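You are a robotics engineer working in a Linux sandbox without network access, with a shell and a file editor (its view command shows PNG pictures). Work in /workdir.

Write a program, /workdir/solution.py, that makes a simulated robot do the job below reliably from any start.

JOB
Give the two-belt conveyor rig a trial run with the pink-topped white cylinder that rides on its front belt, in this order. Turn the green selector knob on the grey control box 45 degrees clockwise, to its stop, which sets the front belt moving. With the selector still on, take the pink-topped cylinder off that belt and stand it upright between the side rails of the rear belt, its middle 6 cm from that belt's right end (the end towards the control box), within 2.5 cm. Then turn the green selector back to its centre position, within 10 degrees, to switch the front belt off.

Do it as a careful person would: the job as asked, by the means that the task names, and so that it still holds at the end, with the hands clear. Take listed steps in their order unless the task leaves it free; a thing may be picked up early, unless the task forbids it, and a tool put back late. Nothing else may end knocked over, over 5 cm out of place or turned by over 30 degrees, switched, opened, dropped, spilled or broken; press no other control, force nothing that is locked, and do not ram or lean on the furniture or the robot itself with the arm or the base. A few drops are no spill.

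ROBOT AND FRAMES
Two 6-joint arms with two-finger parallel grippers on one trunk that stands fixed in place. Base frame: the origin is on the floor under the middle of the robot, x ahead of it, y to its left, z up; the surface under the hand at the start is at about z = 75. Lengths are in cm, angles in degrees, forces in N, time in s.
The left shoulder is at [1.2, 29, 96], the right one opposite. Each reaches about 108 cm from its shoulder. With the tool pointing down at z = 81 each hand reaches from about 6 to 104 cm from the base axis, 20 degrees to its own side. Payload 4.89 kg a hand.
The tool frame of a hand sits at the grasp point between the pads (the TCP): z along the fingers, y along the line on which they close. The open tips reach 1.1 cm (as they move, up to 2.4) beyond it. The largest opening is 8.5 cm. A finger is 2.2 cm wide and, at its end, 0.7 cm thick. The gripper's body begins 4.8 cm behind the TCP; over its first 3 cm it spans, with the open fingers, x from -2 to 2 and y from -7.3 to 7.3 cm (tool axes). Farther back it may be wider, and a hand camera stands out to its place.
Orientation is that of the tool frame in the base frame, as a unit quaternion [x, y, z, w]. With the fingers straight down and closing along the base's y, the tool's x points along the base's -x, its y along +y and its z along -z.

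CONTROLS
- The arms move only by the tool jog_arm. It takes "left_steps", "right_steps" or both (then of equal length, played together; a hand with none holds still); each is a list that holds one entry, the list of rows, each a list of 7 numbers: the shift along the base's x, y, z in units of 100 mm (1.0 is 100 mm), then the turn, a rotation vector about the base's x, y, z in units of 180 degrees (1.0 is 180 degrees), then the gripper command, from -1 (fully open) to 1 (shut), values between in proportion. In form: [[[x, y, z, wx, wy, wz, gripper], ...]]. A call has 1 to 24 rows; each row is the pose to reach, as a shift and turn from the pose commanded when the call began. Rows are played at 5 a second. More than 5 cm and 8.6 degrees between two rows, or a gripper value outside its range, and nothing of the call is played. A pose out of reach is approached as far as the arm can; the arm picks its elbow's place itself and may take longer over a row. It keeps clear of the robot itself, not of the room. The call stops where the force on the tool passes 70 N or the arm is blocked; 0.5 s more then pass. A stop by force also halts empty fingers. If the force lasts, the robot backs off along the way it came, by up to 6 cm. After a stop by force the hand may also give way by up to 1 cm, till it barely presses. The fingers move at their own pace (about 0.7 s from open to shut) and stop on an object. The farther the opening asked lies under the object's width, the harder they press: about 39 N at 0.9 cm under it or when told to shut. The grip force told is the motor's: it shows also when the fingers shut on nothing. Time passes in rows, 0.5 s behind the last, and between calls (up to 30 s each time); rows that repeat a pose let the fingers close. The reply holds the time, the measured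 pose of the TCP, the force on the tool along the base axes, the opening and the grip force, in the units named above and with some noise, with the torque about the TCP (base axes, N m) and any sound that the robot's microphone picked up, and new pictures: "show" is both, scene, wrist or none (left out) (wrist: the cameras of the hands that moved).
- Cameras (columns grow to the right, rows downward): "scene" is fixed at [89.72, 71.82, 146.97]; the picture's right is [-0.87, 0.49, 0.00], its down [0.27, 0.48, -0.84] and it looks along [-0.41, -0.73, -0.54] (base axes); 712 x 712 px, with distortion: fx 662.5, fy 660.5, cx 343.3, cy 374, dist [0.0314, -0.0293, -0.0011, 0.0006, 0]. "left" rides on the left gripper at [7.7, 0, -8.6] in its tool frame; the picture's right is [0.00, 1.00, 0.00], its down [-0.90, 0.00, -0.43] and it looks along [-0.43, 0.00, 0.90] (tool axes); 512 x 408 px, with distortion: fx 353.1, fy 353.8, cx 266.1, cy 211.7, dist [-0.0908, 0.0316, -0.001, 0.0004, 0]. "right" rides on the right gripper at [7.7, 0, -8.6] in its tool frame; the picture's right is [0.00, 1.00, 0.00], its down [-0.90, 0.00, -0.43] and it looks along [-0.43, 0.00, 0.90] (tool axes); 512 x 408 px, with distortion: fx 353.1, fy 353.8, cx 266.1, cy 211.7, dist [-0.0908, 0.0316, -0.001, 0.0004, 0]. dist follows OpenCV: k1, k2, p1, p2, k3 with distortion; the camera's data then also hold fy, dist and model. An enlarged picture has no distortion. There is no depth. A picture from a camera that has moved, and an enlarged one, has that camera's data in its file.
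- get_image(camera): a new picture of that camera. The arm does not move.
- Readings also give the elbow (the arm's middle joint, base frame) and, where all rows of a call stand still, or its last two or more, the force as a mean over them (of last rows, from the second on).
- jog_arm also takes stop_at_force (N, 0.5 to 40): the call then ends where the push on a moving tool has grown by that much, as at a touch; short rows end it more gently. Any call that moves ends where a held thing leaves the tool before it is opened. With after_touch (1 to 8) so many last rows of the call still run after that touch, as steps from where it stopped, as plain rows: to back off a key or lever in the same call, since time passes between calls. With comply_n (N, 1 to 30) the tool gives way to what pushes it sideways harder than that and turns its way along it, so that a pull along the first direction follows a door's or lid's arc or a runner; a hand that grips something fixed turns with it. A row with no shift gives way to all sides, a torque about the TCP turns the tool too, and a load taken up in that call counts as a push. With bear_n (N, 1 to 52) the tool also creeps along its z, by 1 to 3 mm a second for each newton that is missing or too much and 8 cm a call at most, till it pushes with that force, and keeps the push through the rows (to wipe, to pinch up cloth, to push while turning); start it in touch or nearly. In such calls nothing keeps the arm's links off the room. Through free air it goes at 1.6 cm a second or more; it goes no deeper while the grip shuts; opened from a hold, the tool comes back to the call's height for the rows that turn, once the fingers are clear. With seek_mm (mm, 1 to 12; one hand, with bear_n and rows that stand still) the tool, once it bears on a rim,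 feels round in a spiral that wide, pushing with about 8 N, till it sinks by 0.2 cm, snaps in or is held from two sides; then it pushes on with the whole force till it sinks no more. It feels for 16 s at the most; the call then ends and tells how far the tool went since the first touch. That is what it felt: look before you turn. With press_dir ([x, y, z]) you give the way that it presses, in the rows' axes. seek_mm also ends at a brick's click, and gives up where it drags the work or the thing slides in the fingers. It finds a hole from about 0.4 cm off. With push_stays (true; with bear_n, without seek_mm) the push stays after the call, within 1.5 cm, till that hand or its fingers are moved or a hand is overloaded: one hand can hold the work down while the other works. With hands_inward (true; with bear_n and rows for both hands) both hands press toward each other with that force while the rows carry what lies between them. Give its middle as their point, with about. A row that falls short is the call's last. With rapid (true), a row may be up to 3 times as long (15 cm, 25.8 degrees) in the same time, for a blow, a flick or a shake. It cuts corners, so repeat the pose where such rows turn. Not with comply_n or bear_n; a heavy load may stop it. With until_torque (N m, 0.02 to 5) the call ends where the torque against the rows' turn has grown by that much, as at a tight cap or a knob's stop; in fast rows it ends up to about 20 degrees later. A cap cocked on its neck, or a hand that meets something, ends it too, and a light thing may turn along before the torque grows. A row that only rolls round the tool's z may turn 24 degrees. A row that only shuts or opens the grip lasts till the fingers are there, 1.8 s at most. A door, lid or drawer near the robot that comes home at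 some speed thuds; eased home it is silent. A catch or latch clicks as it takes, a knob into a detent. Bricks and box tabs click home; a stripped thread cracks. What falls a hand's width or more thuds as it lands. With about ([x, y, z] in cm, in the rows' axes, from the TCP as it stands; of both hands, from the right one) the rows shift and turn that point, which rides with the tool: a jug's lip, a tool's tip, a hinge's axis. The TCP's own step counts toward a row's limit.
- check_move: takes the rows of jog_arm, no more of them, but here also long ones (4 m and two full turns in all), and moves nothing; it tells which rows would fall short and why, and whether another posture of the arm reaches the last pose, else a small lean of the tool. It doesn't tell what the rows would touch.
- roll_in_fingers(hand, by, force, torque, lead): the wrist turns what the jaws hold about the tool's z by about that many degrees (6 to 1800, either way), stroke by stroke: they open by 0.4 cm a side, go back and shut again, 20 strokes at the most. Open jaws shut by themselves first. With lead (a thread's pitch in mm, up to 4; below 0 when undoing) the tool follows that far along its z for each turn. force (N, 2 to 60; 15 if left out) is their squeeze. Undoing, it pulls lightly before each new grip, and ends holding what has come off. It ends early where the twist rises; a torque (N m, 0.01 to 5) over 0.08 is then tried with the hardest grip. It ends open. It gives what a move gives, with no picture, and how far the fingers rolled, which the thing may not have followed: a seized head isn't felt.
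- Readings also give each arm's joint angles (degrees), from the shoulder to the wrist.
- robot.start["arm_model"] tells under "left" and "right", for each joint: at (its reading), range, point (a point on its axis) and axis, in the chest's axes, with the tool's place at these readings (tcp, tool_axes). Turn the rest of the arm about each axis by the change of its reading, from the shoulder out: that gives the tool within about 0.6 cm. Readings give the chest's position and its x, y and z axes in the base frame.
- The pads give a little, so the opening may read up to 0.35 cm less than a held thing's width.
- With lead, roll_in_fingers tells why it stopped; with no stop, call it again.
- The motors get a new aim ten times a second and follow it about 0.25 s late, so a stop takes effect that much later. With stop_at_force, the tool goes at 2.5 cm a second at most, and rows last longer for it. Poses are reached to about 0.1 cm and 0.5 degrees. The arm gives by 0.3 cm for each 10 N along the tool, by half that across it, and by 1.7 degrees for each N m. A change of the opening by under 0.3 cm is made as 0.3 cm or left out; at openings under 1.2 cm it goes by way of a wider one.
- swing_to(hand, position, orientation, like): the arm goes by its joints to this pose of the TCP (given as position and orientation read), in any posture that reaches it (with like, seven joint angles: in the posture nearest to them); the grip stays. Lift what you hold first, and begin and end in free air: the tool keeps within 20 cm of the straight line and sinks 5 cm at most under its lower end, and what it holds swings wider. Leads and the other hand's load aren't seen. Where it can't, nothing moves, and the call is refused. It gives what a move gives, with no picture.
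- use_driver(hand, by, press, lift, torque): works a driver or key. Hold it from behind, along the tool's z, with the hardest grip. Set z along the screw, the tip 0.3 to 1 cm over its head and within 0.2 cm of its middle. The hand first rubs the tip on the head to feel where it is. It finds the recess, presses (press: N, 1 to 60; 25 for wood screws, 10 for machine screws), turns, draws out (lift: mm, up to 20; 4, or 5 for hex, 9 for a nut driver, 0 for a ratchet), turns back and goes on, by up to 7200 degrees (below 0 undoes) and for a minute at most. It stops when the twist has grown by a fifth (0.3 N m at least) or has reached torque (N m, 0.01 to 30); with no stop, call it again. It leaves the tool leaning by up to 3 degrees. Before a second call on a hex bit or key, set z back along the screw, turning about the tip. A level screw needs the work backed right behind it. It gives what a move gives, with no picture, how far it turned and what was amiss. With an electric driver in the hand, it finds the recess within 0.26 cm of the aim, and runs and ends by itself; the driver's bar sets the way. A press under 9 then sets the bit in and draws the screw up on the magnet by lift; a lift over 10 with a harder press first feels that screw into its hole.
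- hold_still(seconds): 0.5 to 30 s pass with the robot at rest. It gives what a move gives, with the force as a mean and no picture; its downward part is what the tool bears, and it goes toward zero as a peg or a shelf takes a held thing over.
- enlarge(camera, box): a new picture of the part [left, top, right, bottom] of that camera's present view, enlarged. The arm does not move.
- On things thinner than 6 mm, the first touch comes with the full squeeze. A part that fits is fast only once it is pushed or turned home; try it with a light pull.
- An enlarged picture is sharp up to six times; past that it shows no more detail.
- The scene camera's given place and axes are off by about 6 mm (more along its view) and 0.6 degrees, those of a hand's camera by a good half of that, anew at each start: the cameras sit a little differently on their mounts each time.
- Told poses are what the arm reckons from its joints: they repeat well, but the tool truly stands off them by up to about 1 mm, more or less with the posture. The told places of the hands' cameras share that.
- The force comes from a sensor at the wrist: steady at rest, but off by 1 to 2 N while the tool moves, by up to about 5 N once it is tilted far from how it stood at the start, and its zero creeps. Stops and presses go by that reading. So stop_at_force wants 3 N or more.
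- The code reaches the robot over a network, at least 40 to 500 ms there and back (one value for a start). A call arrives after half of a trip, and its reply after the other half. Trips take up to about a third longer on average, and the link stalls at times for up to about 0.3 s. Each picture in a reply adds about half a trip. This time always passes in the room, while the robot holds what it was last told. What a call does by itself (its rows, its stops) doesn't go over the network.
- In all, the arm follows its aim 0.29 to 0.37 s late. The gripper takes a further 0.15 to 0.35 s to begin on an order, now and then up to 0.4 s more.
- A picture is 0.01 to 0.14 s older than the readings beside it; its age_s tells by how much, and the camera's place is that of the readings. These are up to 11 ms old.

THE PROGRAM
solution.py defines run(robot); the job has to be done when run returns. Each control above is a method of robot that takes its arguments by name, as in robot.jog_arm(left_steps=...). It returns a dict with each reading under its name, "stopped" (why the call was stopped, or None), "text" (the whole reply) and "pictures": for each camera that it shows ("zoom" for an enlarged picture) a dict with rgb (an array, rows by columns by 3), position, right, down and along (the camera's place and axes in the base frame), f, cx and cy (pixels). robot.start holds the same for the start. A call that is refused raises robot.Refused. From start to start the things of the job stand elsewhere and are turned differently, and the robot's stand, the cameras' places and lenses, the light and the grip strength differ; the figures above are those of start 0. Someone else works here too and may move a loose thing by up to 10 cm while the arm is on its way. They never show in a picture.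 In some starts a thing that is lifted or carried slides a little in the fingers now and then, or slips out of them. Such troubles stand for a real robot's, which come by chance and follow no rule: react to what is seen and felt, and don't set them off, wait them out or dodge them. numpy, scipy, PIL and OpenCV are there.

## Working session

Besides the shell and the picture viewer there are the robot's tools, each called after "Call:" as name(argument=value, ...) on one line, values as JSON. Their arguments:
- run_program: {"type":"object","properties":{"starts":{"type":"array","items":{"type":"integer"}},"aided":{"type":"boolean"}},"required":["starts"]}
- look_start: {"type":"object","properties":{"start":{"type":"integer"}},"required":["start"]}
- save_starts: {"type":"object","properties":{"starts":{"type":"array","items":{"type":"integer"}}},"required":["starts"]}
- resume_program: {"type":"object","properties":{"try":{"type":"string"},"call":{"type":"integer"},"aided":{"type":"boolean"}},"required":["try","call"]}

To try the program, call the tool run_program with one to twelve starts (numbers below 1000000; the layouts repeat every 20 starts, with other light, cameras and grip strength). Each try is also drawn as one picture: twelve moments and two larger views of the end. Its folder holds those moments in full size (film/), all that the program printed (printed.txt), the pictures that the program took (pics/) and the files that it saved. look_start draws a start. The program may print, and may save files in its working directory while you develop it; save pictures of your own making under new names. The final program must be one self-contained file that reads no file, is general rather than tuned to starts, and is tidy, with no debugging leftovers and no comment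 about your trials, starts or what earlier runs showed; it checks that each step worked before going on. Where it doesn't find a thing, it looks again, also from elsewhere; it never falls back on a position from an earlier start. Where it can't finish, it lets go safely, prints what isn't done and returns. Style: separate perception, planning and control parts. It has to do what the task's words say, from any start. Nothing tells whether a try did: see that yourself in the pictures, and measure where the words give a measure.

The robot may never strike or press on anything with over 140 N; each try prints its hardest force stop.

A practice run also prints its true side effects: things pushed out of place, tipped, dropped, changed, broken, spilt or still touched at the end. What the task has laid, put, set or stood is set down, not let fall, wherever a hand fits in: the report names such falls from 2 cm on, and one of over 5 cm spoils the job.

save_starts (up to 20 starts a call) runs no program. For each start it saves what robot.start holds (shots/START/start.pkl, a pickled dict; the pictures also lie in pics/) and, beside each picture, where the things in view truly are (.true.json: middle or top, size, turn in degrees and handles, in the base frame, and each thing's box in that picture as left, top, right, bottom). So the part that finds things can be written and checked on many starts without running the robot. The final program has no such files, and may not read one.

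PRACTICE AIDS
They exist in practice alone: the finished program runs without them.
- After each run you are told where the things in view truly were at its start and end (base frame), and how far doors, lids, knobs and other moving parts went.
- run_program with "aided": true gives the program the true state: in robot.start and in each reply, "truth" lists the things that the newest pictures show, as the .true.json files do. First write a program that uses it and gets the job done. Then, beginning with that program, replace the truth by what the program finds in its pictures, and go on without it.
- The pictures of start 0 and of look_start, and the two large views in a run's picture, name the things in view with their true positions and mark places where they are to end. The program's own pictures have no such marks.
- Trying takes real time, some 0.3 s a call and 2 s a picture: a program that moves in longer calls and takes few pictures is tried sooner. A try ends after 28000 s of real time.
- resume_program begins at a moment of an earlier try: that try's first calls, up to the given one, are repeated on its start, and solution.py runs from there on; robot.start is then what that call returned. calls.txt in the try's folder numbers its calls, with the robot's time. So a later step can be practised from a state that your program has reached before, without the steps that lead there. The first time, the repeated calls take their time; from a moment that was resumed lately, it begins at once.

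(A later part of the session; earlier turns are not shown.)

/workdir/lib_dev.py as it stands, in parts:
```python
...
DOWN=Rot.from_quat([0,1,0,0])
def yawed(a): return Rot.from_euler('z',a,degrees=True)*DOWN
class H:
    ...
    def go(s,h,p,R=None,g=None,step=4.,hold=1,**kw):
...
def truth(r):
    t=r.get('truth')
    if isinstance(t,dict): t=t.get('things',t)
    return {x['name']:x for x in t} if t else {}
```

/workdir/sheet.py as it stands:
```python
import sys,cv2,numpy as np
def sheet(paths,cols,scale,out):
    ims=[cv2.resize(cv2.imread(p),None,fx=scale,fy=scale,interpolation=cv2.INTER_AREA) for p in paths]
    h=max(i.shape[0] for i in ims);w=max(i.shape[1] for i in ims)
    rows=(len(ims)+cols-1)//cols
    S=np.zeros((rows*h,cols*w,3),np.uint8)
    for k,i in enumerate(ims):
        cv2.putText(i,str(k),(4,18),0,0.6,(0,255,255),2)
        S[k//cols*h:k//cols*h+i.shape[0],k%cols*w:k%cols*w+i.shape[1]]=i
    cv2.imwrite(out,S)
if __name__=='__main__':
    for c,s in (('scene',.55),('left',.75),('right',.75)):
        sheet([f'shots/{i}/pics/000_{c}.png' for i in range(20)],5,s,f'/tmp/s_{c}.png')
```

View /workdir/runs/002_start0/film.png

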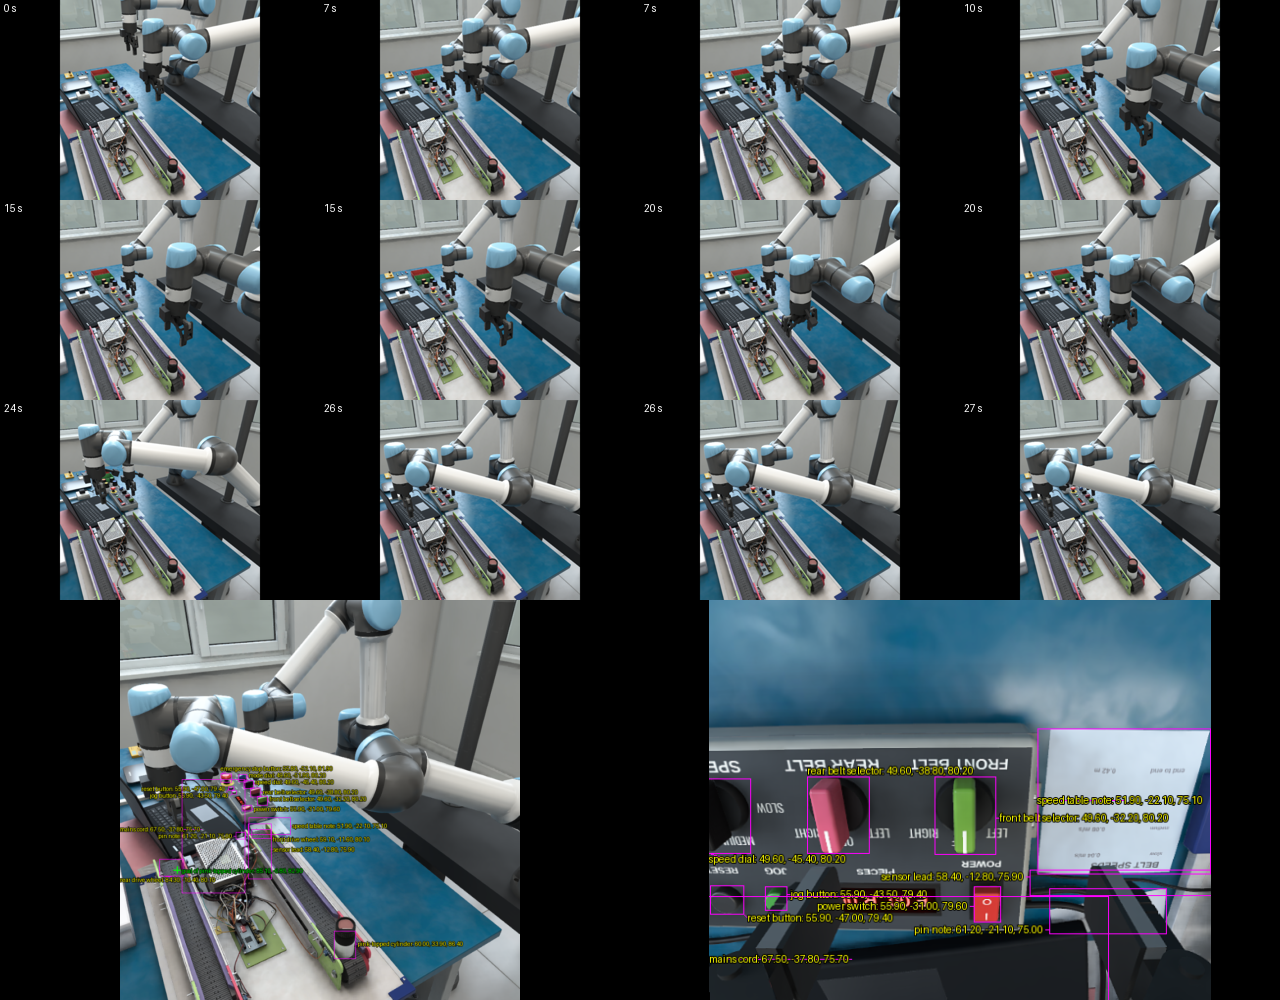

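```bash
cd /workdir; python3 -c "
from sheet import sheet
d='runs/002_start0/pics/'
sheet([d+n+'.png' for n in ['001_right','002_zoom','003_right','004_right','006_left','024_left','025_left','026_left']],3,1.25,'/tmp/a.png')"
```

```text
(no output)
```

View /tmp/a.png

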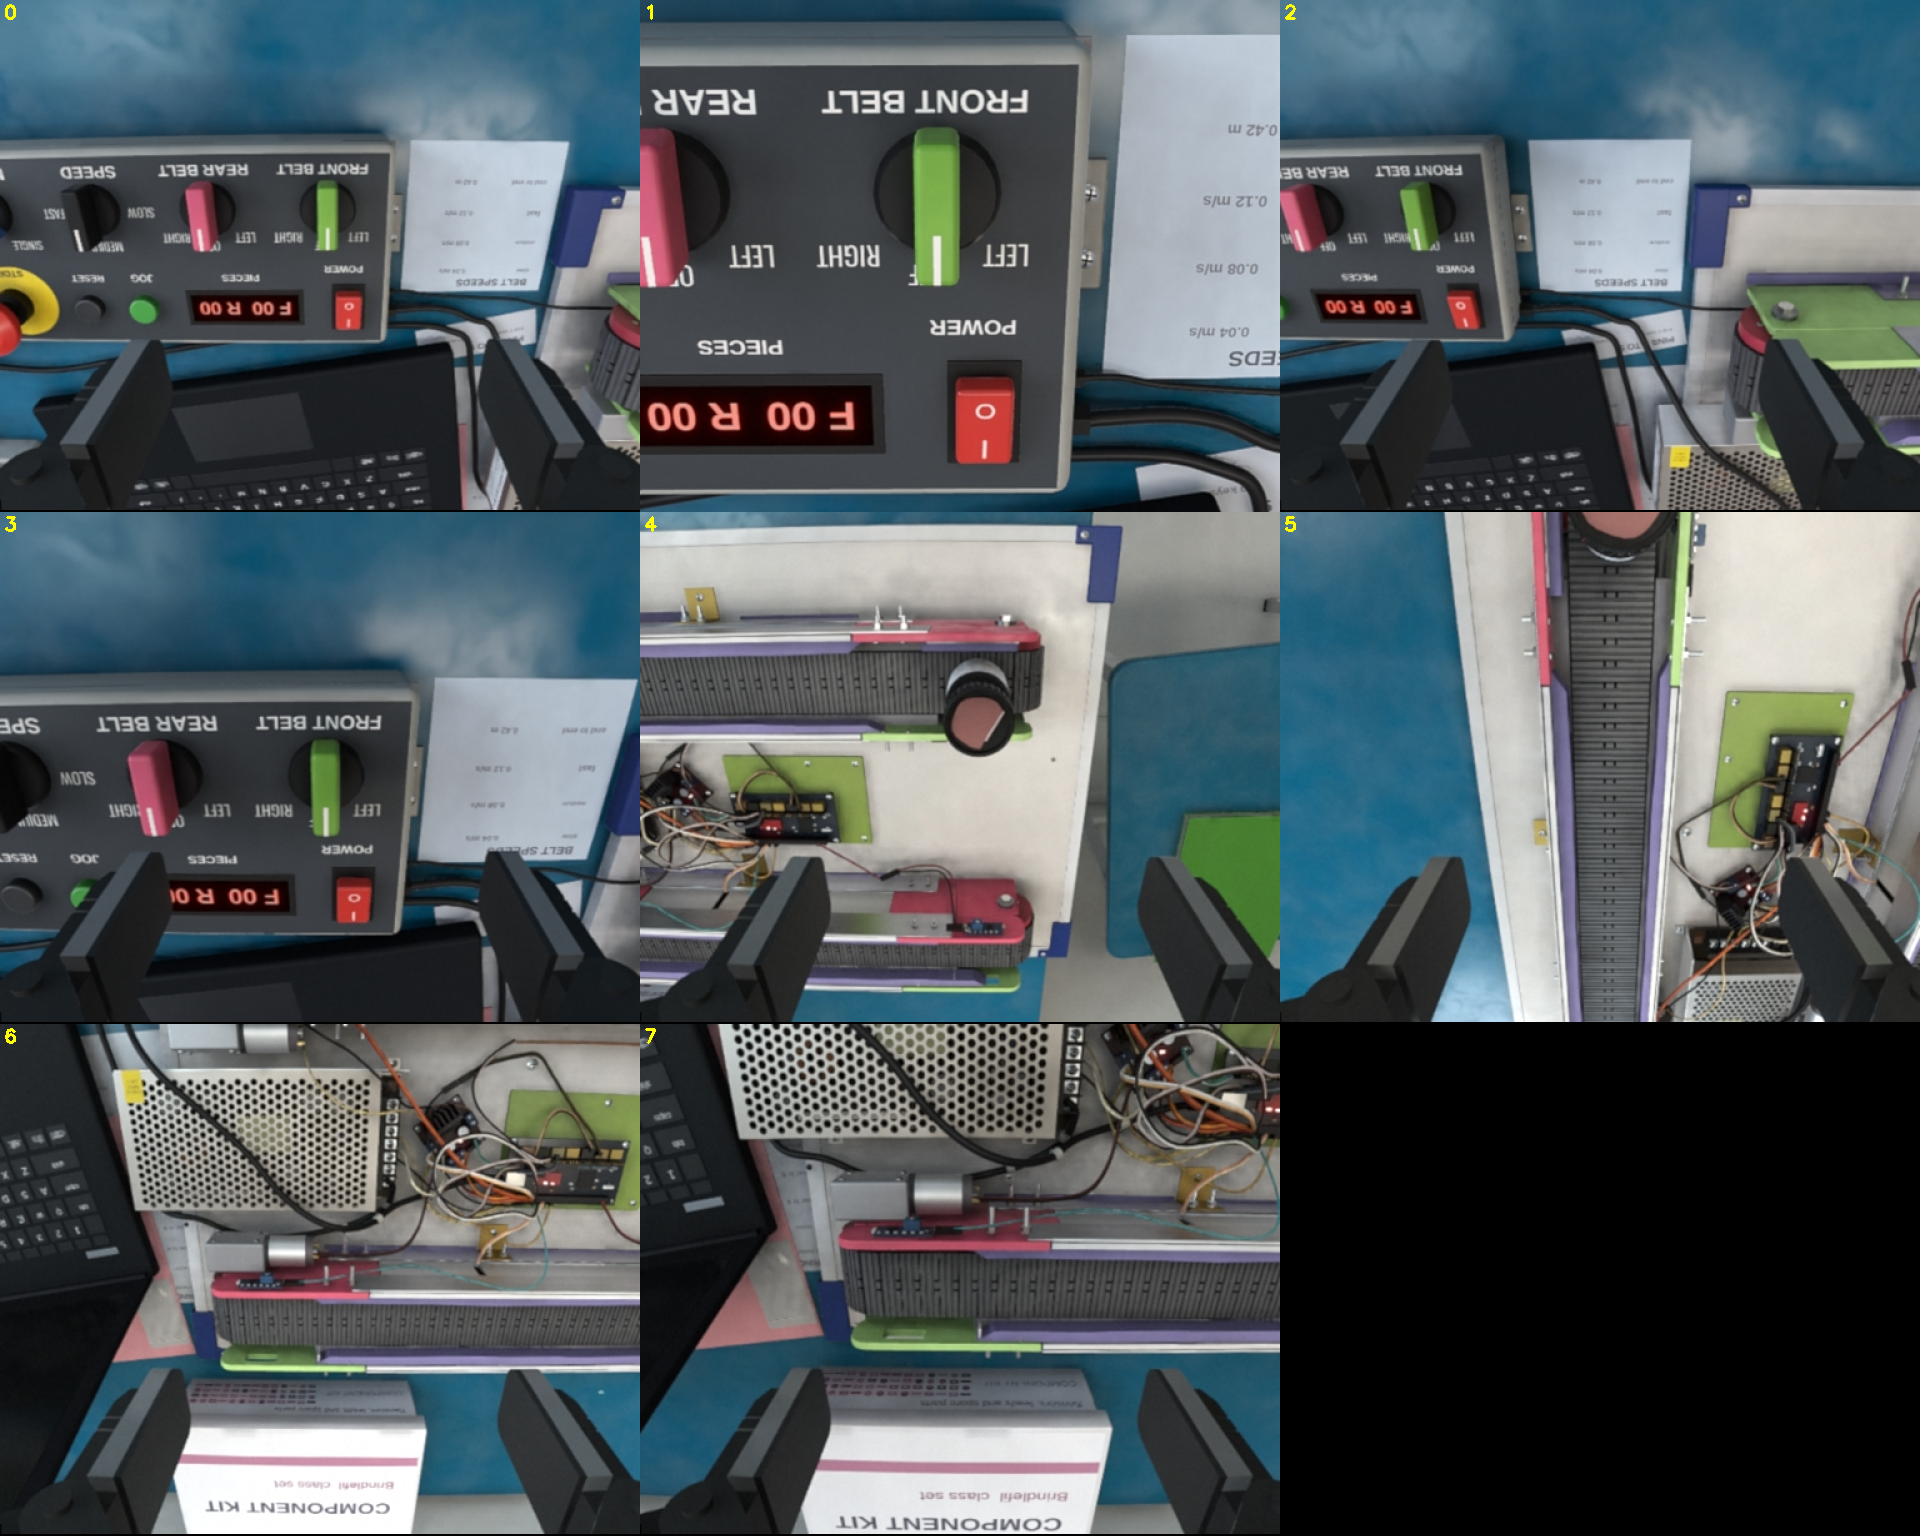

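```bash
cd /workdir; cat > explore2.py <<'E'
def brief(r,h):
    T=truth(r)
    print(r['time'],r[h+'_position'],r[h+'_ft_force'],r[h+'_ft_torque'],r[h+'_grip_width'],r[h+'_grasp_force'],r['stopped'],
      'sel',T.get('front belt selector',{}).get('now'),'cyl',T.get('pink-topped cylinder',{}).get('centre'),T.get('pink-topped cylinder',{}).get('tilt'),[l for l in r['text'].split('\n') if 'sound' in l or 'hear' in l or 'click' in l])
def run(robot):
    h=H(robot); T=truth(robot.start)
    sel=np.array(T['front belt selector']['centre']); cyl=np.array(T['pink-topped cylinder']['centre']); goal=np.array(T['rear belt right end']['top'])
    r=h.go('right',sel+[0,-16,12],yawed(0),show='wrist')
    r=robot.enlarge(camera='right',box=[100,100,360,300])
    r=h.go('right',sel+[0,0,7],yawed(0),g=0.2,show='wrist'); brief(r,'right')
    r=h.go('right',sel+[0,0,2.3],yawed(0),g=0.2,show='wrist',step=1,stop_at_force=8); brief(r,'right')
    r=h.go('right',sel+[0,0,2.3],yawed(0),g=0.85,show='both',hold=4); brief(r,'right')
    for a in (10,20,30,40,45,48):
        r=h.go('right',sel+[0,0,2.3],yawed(-a),hold=0,show='both'); brief(r,'right')
    print(r['text'])
    for k in range(12):
        r=robot.get_image(camera='scene'); T=truth(r); print(r.get('time'),T['pink-topped cylinder'], r['text'])
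        r=robot.hold_still(seconds=0.5); brief(r,'right')
    r=h.go('right',sel+[0,0,2.3],g=0.2,show='both',hold=4); brief(r,'right')
    r=h.go('right',sel+[0,0,8],show='both'); brief(r,'right')
    r=h.go('right',sel+[0,0,12],yawed(0),show='both'); brief(r,'right')
E
cat lib_dev.py explore2.py > solution.py
```

```text
(no output)
```

Call:
run_program(starts=[0], aided=true)

```text
start 0: the program ran to its end; ended at 54 s after 38 calls; force stops 0; side effects: none; picture: runs/003_start0/film.png
truly, at the start (base frame, cm): front belt selector middle [49.6, -32.2, 80.2], turned to 0.0 degrees (shut -45.0, open 45.0); pink-topped cylinder middle [60.0, 33.9, 86.4], turned -90.0 degrees; rear belt right end top [85.1, -6.8, 82.9], turned -90.0 degrees; pink-spot cap middle [60.0, 33.9, 89.6], turned -90.0 degrees; front drive wheel middle [59.1, -11.6, 80.1], turned to 0.0 degrees (shut 0.0, open 360.0); power switch middle [55.9, -31.0, 79.6], turned to 11.0 degrees (shut -11.0, open 11.0); rear belt selector middle [49.6, -38.8, 80.2], turned to 0.0 degrees (shut -45.0, open 45.0); front idler wheel middle [59.1, 35.9, 80.1], turned to 0.0 degrees (shut 0.0, open 360.0); sensor lead middle [58.4, -12.8, 75.9]; control lead middle [67.9, -13.7, 78.8]; speed dial middle [49.6, -45.4, 80.2], turned to 90.0 degrees (shut 0.0, open 180.0); jog button middle [55.9, -43.5, 79.4], slid to -0.0 (shut 0.0, open 0.3); speed table note middle [51.9, -22.1, 75.1], its own corners [[46.7, -17.1, 75.0], [46.6, -27.1, 75.0], [57.1, -27.1, 75.0], [57.2, -17.1, 75.0]], 100% lying open; reset button middle [55.9, -47.0, 79.4], slid to -0.0 (shut 0.0, open 0.3); emergency stop button middle [55.8, -52.1, 81.9], slid to 0.0 (shut 0.0, open 0.6); pin note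 middle [61.2, -21.1, 75.0], its own corners [[58.7, -17.0, 75.0], [60.6, -25.8, 75.0], [63.6, -25.1, 75.0], [61.7, -16.3, 75.0]], 100% lying open
truly, at the end (base frame, cm): front belt selector middle [49.6, -32.2, 80.2], turned to 45.0 degrees (shut -45.0, open 45.0); pink-topped cylinder middle [60.0, -8.4, 86.4], turned -90.0 degrees; rear belt right end top [85.1, -6.8, 82.9], turned -90.0 degrees; rear belt selector middle [49.6, -38.8, 80.2], turned to 0.0 degrees (shut -45.0, open 45.0); power switch middle [55.9, -31.0, 79.6], turned to 11.0 degrees (shut -11.0, open 11.0); speed dial middle [49.6, -45.4, 80.2], turned to 90.0 degrees (shut 0.0, open 180.0); jog button middle [55.9, -43.5, 79.4], slid to -0.0 (shut 0.0, open 0.3); speed table note middle [51.9, -22.1, 75.1], its own corners [[46.7, -17.1, 75.0], [46.6, -27.1, 75.0], [57.1, -27.1, 75.0], [57.2, -17.1, 75.0]], 100% lying open; reset button middle [55.9, -47.0, 79.4], slid to -0.0 (shut 0.0, open 0.3); mode dial middle [49.6, -51.9, 80.2], turned to 0.0 degrees (shut 0.0, open 60.0); emergency stop button middle [55.8, -52.1, 81.9], slid to 0.0 (shut 0.0, open 0.6); pin note middle [61.2, -21.1, 75.0], its own corners [[58.7, -17.0, 75.0], [60.6, -25.8, 75.0], [63.6, -25.1, 75.0], [61.7, -16.3, 75.0]], 100% lying open; mains cord middle [67.5, -37.8, 75.7]; pink-spot cap middle [60.0, -8.4, 89.6], turned -90.0 degrees; front drive wheel middle [59.1, -11.6, 80.1], turned to 925.5 degrees (shut 0.0, open 360.0); sensor lead middle [58.4, -12.8, 75.9]
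truly, parts that move: front belt selector turns from -45 (shut) to 45 (open) degrees: 0 at the start, 0 to 45 on the way, 45 at the end; front drive wheel turns from 0 (shut) to 360 (open) degrees: 0 at the start, 0 to 925.5 on the way, 925.5 at the end; power switch turns from -11 (shut) to 11 (open) degrees: 11 at the start, 11 to 11 on the way, 11 at the end; rear belt selector turns from -45 (shut) to 45 (open) degrees: 0 at the start, 0 to 0 on the way, 0 at the end; front idler wheel turns from 0 (shut) to 360 (open) degrees: 0 at the start, 0 to 0 on the way, 0 at the end; speed dial turns from 0 (shut) to 180 (open) degrees: 90 at the start, 90 to 90 on the way, 90 at the end; jog button slides from 0 (shut) to 3 (open) mm: -0 at the start, -0 to -0 on the way, -0 at the end; reset button slides from 0 (shut) to 3 (open) mm: -0 at the start, -0 to -0 on the way, -0 at the end
'name': 'pink-topped cylinder', 'centre': [60.0, -8.4, 86.4], 'size': [4.0, 4.0, 7.0], 'yaw': -90.0, 'tilt': 0, 'foot_top_z': [82.9, 89.9]} taken
32.1 [49.56, -32.2, 82.49] [-0.3, -0.2, 0.2] [-0.01, -0.04, 0.43] 1.09 17.4 None sel 45.0 cyl [60.0, -8.4, 86.4] 0 []
None {'name': 'pink-topped cylinder', 'centre': [60.0, -8.4, 86.4], 'size': [4.0, 4.0, 7.0], 'yaw': -90.0, 'tilt': 0, 'foot_top_z': [82.9, 89.9]} taken
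34.2 [49.56, -32.2, 82.49] [-0.2, -0.2, 0.1] [-0.03, -0.06, 0.43] 1.09 17.2 None sel 45.0 cyl [60.0, -8.4, 86.4] 0 []
None {'name': 'pink-topped cylinder', 'centre': [60.0, -8.4, 86.4], 'size': [4.0, 4.0, 7.0], 'yaw': -90.0, 'tilt': 0, 'foot_top_z': [82.9, 89.9]} taken
36.2 [49.56, -32.2, 82.49] [-0.5, -0.2, 0.3] [-0.01, -0.06, 0.42] 1.09 16.8 None sel 45.0 cyl [60.0, -8.4, 86.4] 0 []
None {'name': 'pink-topped cylinder', 'centre': [60.0, -8.4, 86.4], 'size': [4.0, 4.0, 7.0], 'yaw': -90.0, 'tilt': 0, 'foot_top_z': [82.9, 89.9]} taken
38.2 [49.56, -32.2, 82.49] [-0.3, 0.0, 0.2] [-0.04, -0.03, 0.42] 1.09 17.5 None sel 45.0 cyl [60.0, -8.4, 86.4] 0 []
None {'name': 'pink-topped cylinder', 'centre': [60.0, -8.4, 86.4], 'size': [4.0, 4.0, 7.0], 'yaw': -90.0, 'tilt': 0, 'foot_top_z': [82.9, 89.9]} taken
40.2 [49.56, -32.2, 82.49] [-0.4, -0.3, 0.1] [-0.02, -0.08, 0.41] 1.09 17.3 None sel 45.0 cyl [60.0, -8.4, 86.4] 0 []
None {'name': 'pink-topped cylinder', 'centre': [60.0, -8.4, 86.4], 'size': [4.0, 4.0, 7.0], 'yaw': -90.0, 'tilt': 0, 'foot_top_z': [82.9, 89.9]} taken
42.1 [49.56, -32.2, 82.49] [-0.1, -0.2, 0.2] [0.0, -0.01, 0.42] 1.09 17.5 None sel 45.0 cyl [60.0, -8.4, 86.4] 0 []
None {'name': 'pink-topped cylinder', 'centre': [60.0, -8.4, 86.4], 'size': [4.0, 4.0, 7.0], 'yaw': -90.0, 'tilt': 0, 'foot_top_z': [82.9, 89.9]} taken
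44.1 [49.56, -32.2, 82.49] [-0.5, -0.3, 0.5] [0.01, -0.06, 0.42] 1.09 17.1 None sel 45.0 cyl [60.0, -8.4, 86.4] 0 []
None {'name': 'pink-topped cylinder', 'centre': [60.0, -8.4, 86.4], 'size': [4.0, 4.0, 7.0], 'yaw': -90.0, 'tilt': 0, 'foot_top_z': [82.9, 89.9]} taken
46.0 [49.56, -32.2, 82.49] [-0.3, 0.0, -0.1] [-0.06, -0.06, 0.42] 1.09 17.3 None sel 45.0 cyl [60.0, -8.4, 86.4] 0 []
48.6 [49.56, -32.2, 82.49] [-0.1, -0.3, 0.1] [0.04, -0.02, 0.01] 3.37 0.1 None sel 45.0 cyl [60.0, -8.4, 86.4] 0 []
50.6 [49.55, -32.18, 88.18] [-0.4, 0.0, -0.7] [-0.01, -0.07, -0.01] 3.37 0.1 None sel 45.0 cyl [60.0, -8.4, 86.4] 0 []
53.6 [49.55, -32.17, 92.17] [0.0, 0.0, -0.4] [0.01, 0.0, -0.01] 3.37 0.1 None sel 45.0 cyl [60.0, -8.4, 86.4] 0 []
```

```bash
cd /workdir; head -50 runs/003_start0/printed.txt | cut -c1-260; ls runs/003_start0/pics | grep png | tr '\n' ' '; python3 -c "
from sheet import sheet
import glob
f=sorted(glob.glob('runs/003_start0/pics/*right.png')+glob.glob('runs/003_start0/pics/*zoom.png'))[1:]
print(f)
sheet(f[:6]+f[-5:]+[sorted(glob.glob('runs/003_start0/pics/*scene.png'))[-1]],4,0.95,'/tmp/a.png')"
```

```text
5.6 [49.58, -32.17, 87.15] [0.0, -0.1, -0.2] [0.0, -0.02, 0.01] 3.4 0.1 None sel 0.0 cyl [60.0, 33.9, 86.4] 0 []
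8.8 [49.55, -32.18, 82.48] [-0.3, 0.4, 0.5] [-0.05, -0.04, 0.02] 3.4 0.0 None sel 0.0 cyl [60.0, 33.9, 86.4] 0 []
11.4 [49.56, -32.2, 82.49] [0.0, -1.2, 0.5] [-0.03, -0.01, 0.02] 1.0 14.0 None sel 0.0 cyl [60.0, 33.9, 86.4] 0 []
13.2 [49.56, -32.2, 82.49] [-0.2, -0.3, 0.3] [0.01, -0.01, 0.04] 1.0 14.5 None sel 10.0 cyl [60.0, 33.9, 86.4] 0 []
15.0 [49.56, -32.2, 82.49] [-0.2, -0.2, -0.1] [0.07, -0.05, 0.02] 1.0 14.4 None sel 20.0 cyl [60.0, 33.9, 86.4] 0 []
16.8 [49.56, -32.2, 82.49] [0.2, 0.5, 0.4] [-0.13, 0.04, 0.01] 1.0 14.3 None sel 30.1 cyl [60.0, 30.4, 86.4] 0 []
18.6 [49.56, -32.2, 82.49] [-0.3, 0.0, 0.1] [-0.03, -0.02, 0.01] 1.0 14.9 None sel 40.0 cyl [60.0, 16.4, 86.4] 0 []
20.1 [49.56, -32.2, 82.49] [-0.5, 0.0, -0.1] [0.04, -0.1, 0.01] 1.0 14.5 None sel 45.0 cyl [60.0, 4.2, 86.4] 0 ['heard: click']
21.7 [49.56, -32.2, 82.49] [-0.1, -0.2, 0.2] [0.0, 0.01, 0.45] 1.09 16.8 None sel 45.0 cyl [60.0, -8.0, 86.4] 0 []
time: 21.7
left_position: [55.2, 9.65, 107.1]
left_orientation: [0.002, 1.0, 0.0, -0.001]
left_ft_force: [0.2, 0.1, -0.3]
left_ft_torque: [0.0, 0.02, 0.0]
left_grip_width: 8.52
left_grasp_force: 0.2
left_joint angles: [20.2, 11.8, 0.0, 87.4, 99.1, 90.0, 20.0]
left_elbow: [13.9, 38.28, 137.61]
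right_position: [49.56, -32.2, 82.49]
right_orientation: [0.4, 0.916, -0.001, 0.0]
right_ft_force: [-0.1, -0.2, 0.2]
right_ft_torque: [0.0, 0.01, 0.45]
right_grip_width: 1.09
right_grasp_force: 16.8
right_joint angles: [-4.7, 11.6, 0.0, 130.5, 142.0, 90.1, 42.4]
right_elbow: [14.59, -42.01, 137.6]
right joints allow a turn about the tool's z of: [130.0, -210.0]
chest position: [-0.01, -0.0, 95.98]
chest axes: [[1.0, 0.0, 0.0], [0.0, 1.0, 0.0], [0.0, 0.0, 1.0]]
None {'name': 'pink-topped cylinder', 'centre': [60.0, -8.4, 86.4], 'size': [4.0, 4.0, 7.0], 'yaw': -90.0, 'tilt': 0, 'foot_top_z': [82.9, 89.9]} taken
23.9 [49.56, -32.2, 82.49] [-0.3, -0.4, 0.3] [-0.01, -0.05, 0.44] 1.09 16.9 None sel 45.0 cyl [60.0, -8.4, 86.4] 0 []
None {'name': 'pink-topped cylinder', 'centre': [60.0, -8.4, 86.4], 'size': [4.0, 4.0, 7.0], 'yaw': -90.0, 'tilt': 0, 'foot_top_z': [82.9, 89.9]} taken
25.9 [49.56, -32.2, 82.49] [-0.5, -0.2, 0.0] [-0.01, -0.06, 0.43] 1.09 17.0 None sel 45.0 cyl [60.0, -8.4, 86.4] 0 []
None {'name': 'pink-topped cylinder', 'centre': [60.0, -8.4, 86.4], 'size': [4.0, 4.0, 7.0], 'yaw': -90.0, 'tilt': 0, 'foot_top_z': [82.9, 89.9]} taken
28.0 [49.56, -32.2, 82.49] [-0.3, -0.2, 0.1] [-0.04, -0.08, 0.43] 1.09 17.4 None sel 45.0 cyl [60.0, -8.4, 86.4] 0 []
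None {'name': 'pink-topped cylinder', 'centre': [60.0, -8.4, 86.4], 'size': [4.0, 4.0, 7.0], 'yaw': -90.0, 'tilt': 0, 'foot_top_z': [82.9, 89.9]} taken
30.0 [49.56, -32.2, 82.49] [-0.4, -0.1, 0.3] [-0.02, -0.03, 0.43] 1.09 16.4 None sel 45.0 cyl [60.0, -8.4, 86.4] 0 []
None {'name': 'pink-topped cylinder', 'centre': [60.0, -8.4, 86.4], 'size': [4.0, 4.0, 7.0], 'yaw': -90.0, 'tilt': 0, 'foot_top_z': [82.9, 89.9]} taken
32.1 [49.56, -32.2, 82.49] [-0.3, -0.2, 0.2] [-0.01, -0.04, 0.43] 1.09 17.4 None sel 45.0 cyl [60.0, -8.4, 86.4] 0 []
None {'name': 'pink-topped cylinder', 'centre': [60.0, -8.4, 86.4], 'size': [4.0, 4.0, 7.0], 'yaw': -90.0, 'tilt': 0, 'foot_top_z': [82.9, 89.9]} taken
34.2 [49.56, -32.2, 82.49] [-0.2, -0.2, 0.1] [-0.03, -0.06, 0.43] 1.09 17.2 None sel 45.0 cyl [60.0, -8.4, 86.4] 0 []
None {'name': 'pink-topped cylinder', 'centre': [60.0, -8.4, 86.4], 'size': [4.0, 4.0, 7.0], 'yaw': -90.0, 'tilt': 0, 'foot_top_z': [82.9, 89.9]} taken
36.2 [49.56, -32.2, 82.49] [-0.5, -0.2, 0.3] [-0.01, -0.06, 0.42] 1.09 16.8 None sel 45.0 cyl [60.0, -8.4, 86.4] 0 []
None {'name': 'pink-topped cylinder', 'centre': [60.0, -8.4, 86.4], 'size': [4.0, 4.0, 7.0], 'yaw': -90.0, 'tilt': 0, 'foot_top_z': [82.9, 89.9]} taken
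38.2 [49.56, -32.2, 82.49] [-0.3, 0.0, 0.2] [-0.04, -0.03, 0.42] 1.09 17.5 None sel 45.0 cyl [60.0, -8.4, 86.4] 0 []
None {'name': 'pink-topped cylinder', 'centre': [60.0, -8.4, 86.4], 'size': [4.0, 4.0, 7.0], 'yaw': -90.0, 'tilt': 0, 'foot_top_z': [82.9, 89.9]} taken
40.2 [49.56, -32.2, 82.49] [-0.4, -0.3, 0.1] [-0.02, -0.08, 0.41] 1.09 17.3 None sel 45.0 cyl [60.0, -8.4, 86.4] 0 []
None {'name': 'pink-topped cylinder', 'centre': [60.0, -8.4, 86.4], 'size': [4.0, 4.0, 7.0], 'yaw': -90.0, 'tilt': 0, 'foot_top_z': [82.9, 89.9]} taken
42.1 [49.56, -32.2, 82.49] [-0.1, -0.2, 0.2] [0.0, -0.01, 0.42] 1.09 17.5 None sel 45.0 cyl [60.0, -8.4, 86.4] 0 []
None {'name': 'pink-topped cylinder', 'centre': [60.0, -8.4, 86.4], 'size': [4.0, 4.0, 7.0], 'yaw': -90.0, 'tilt': 0, 'foot_top_z': [82.9, 89.9]} taken
000_left.png 000_right.png 000_scene.png 001_right.png 002_zoom.png 003_right.png 005_right.png 006_right.png 006_scene.png 007_right.png 007_scene.png 008_right.png 008_scene.png 009_right.png 009_scene.png 010_right.png 010_scene.png 011_right.png 011_scene.png 012_right.png 012_scene.png 013_scene.png 015_scene.png 017_scene.png 019_scene.png 021_scene.png 023_scene.png 025_scene.png 027_scene.png 029_scene.png 031_scene.png 033_scene.png 035_scene.png 037_right.png 037_scene.png 038_right.png 038_scene.png 039_right.png 039_scene.png ['runs/003_start0/pics/001_right.png', 'runs/003_start0/pics/002_zoom.png', 'runs/003_start0/pics/003_right.png', 'runs/003_start0/pics/005_right.png', 'runs/003_start0/pics/006_right.png', 'runs/003_start0/pics/007_right.png', 'runs/003_start0/pics/008_right.png', 'runs/003_start0/pics/009_right.png', 'runs/003_start0/pics/010_right.png', 'runs/003_start0/pics/011_right.png', 'runs/003_start0/pics/012_right.png', 'runs/003_start0/pics/037_right.png',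 'runs/003_start0/pics/038_right.png', 'runs/003_start0/pics/039_right.png']
```

View /tmp/a.png

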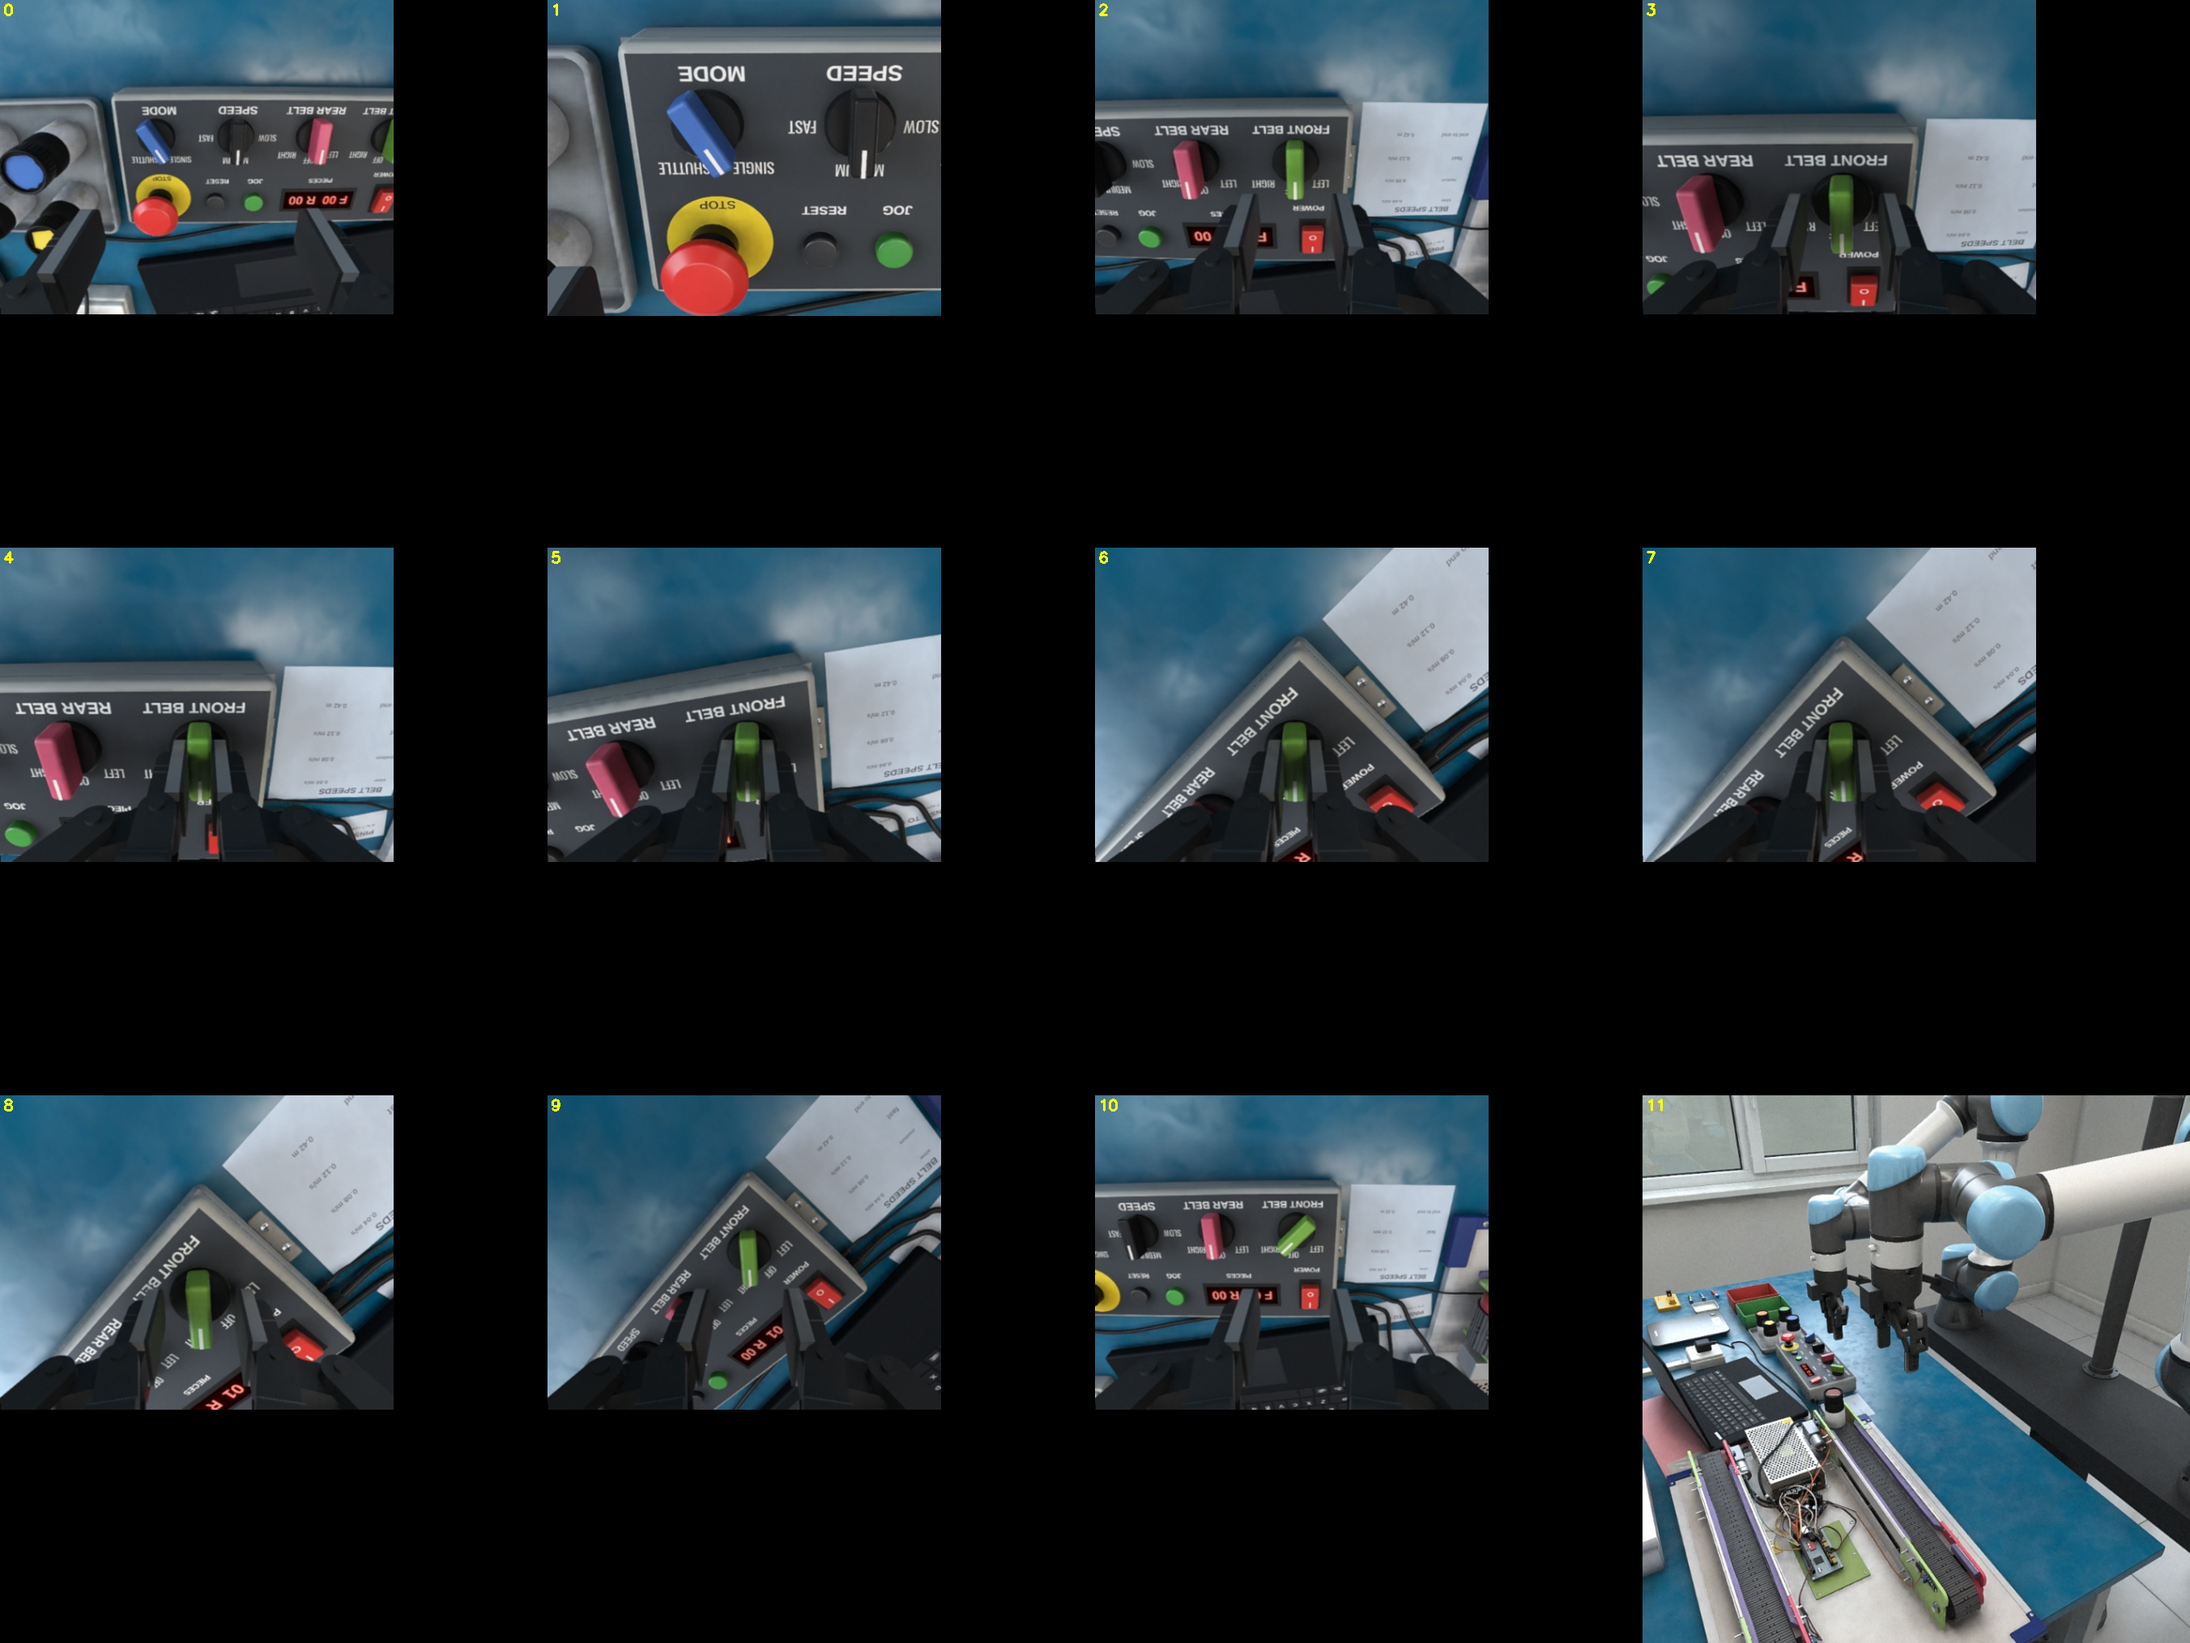

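```bash
cd /workdir; cat >> lib_dev.py <<'E'
def tool(az,tilt,roll=0):
    return Rot.from_euler('z',az,degrees=True)*Rot.from_euler('y',-tilt,degrees=True)*Rot.from_euler('z',roll,degrees=True)*DOWN
def brief(r,h,tag=''):
    T=truth(r)
    print(tag,r['time'],r[h+'_position'],r[h+'_joint angles'],r[h+'_ft_force'],r[h+'_ft_torque'],r[h+'_grip_width'],r[h+'_grasp_force'],r['stopped'],
      'sel',T.get('front belt selector',{}).get('now'),'cyl',T.get('pink-topped cylinder',{}).get('centre'),T.get('pink-topped cylinder',{}).get('tilt'),[l for l in r['text'].split('\n') if 'heard' in l or 'reach' in l])
E
cat > explore3.py <<'E'
def run(robot):
    h=H(robot); T=truth(robot.start)
    sel=np.array(T['front belt selector']['centre']); cyl=np.array(T['pink-topped cylinder']['centre']); goal=np.array(T['rear belt right end']['top'])
    r=h.go('left',[45,40,112],yawed(0),show='wrist')
    r=h.go('right',sel+[0,0,7],yawed(0),g=0.2); 
    r=h.go('right',sel+[0,0,2.3],step=1,stop_at_force=8)
    r=h.go('right',sel+[0,0,2.3],g=0.85,hold=4)
    r=h.go('right',sel+[0,0,2.3],yawed(-46)); brief(r,'right')
    r=h.go('right',sel+[0,0,2.3],g=0.2,hold=4)
    r=h.go('right',sel+[0,0,20],yawed(-46))
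    r=h.go('right',sel+[0,10,20],yawed(0),g=-1)
    c=np.array([cyl[0],sel[1]+23.8,86.4])
    r=h.go('right',c+[0,0,12],yawed(0),show='both'); brief(r,'right')
    r=robot.enlarge(camera='right',box=[156,100,376,320])
    r=h.go('right',c+[-10,0,6],tool(0,40),show='both'); brief(r,'right')
    r=robot.enlarge(camera='right',box=[136,100,396,360])
    r=h.go('right',c+[0,0,16],yawed(0))
    r=h.go('right',c+[0,0,16],yawed(90))
    r=h.go('right',c+[0,0,16],yawed(165),show='both'); brief(r,'right')
    for a in (170,):
      for off in ([0,0,12],[-5,0,12],[0,5,12],[0,0,18]):
        r=h.go('right',goal+off,tool(10,35,a-10),show='both'); brief(r,'right')
        r=robot.enlarge(camera='right',box=[106,0,426,280])
    r=h.go('right',c+[0,0,16],yawed(90))
    r=h.go('right',c+[0,0,16],yawed(0))
    r=h.go('right',goal+[-8,0,8],tool(0,30),show='both'); brief(r,'right')
    r=robot.enlarge(camera='right',box=[106,60,426,340])
    r=h.go('right',goal+[0,0,6],tool(0,40),show='both'); brief(r,'right')
    r=h.go('right',goal+[0,0,14],tool(0,40))
    r=h.go('right',goal+[-5,0,14],tool(0,0))
    r=h.go('right',goal+[-2,12,8],yawed(-90),show='both'); brief(r,'right')
    r=h.go('right',goal+[0,0,8],yawed(-90),show='both'); brief(r,'right')
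E
cat lib_dev.py explore3.py > solution.py
```

```text
(no output)
```

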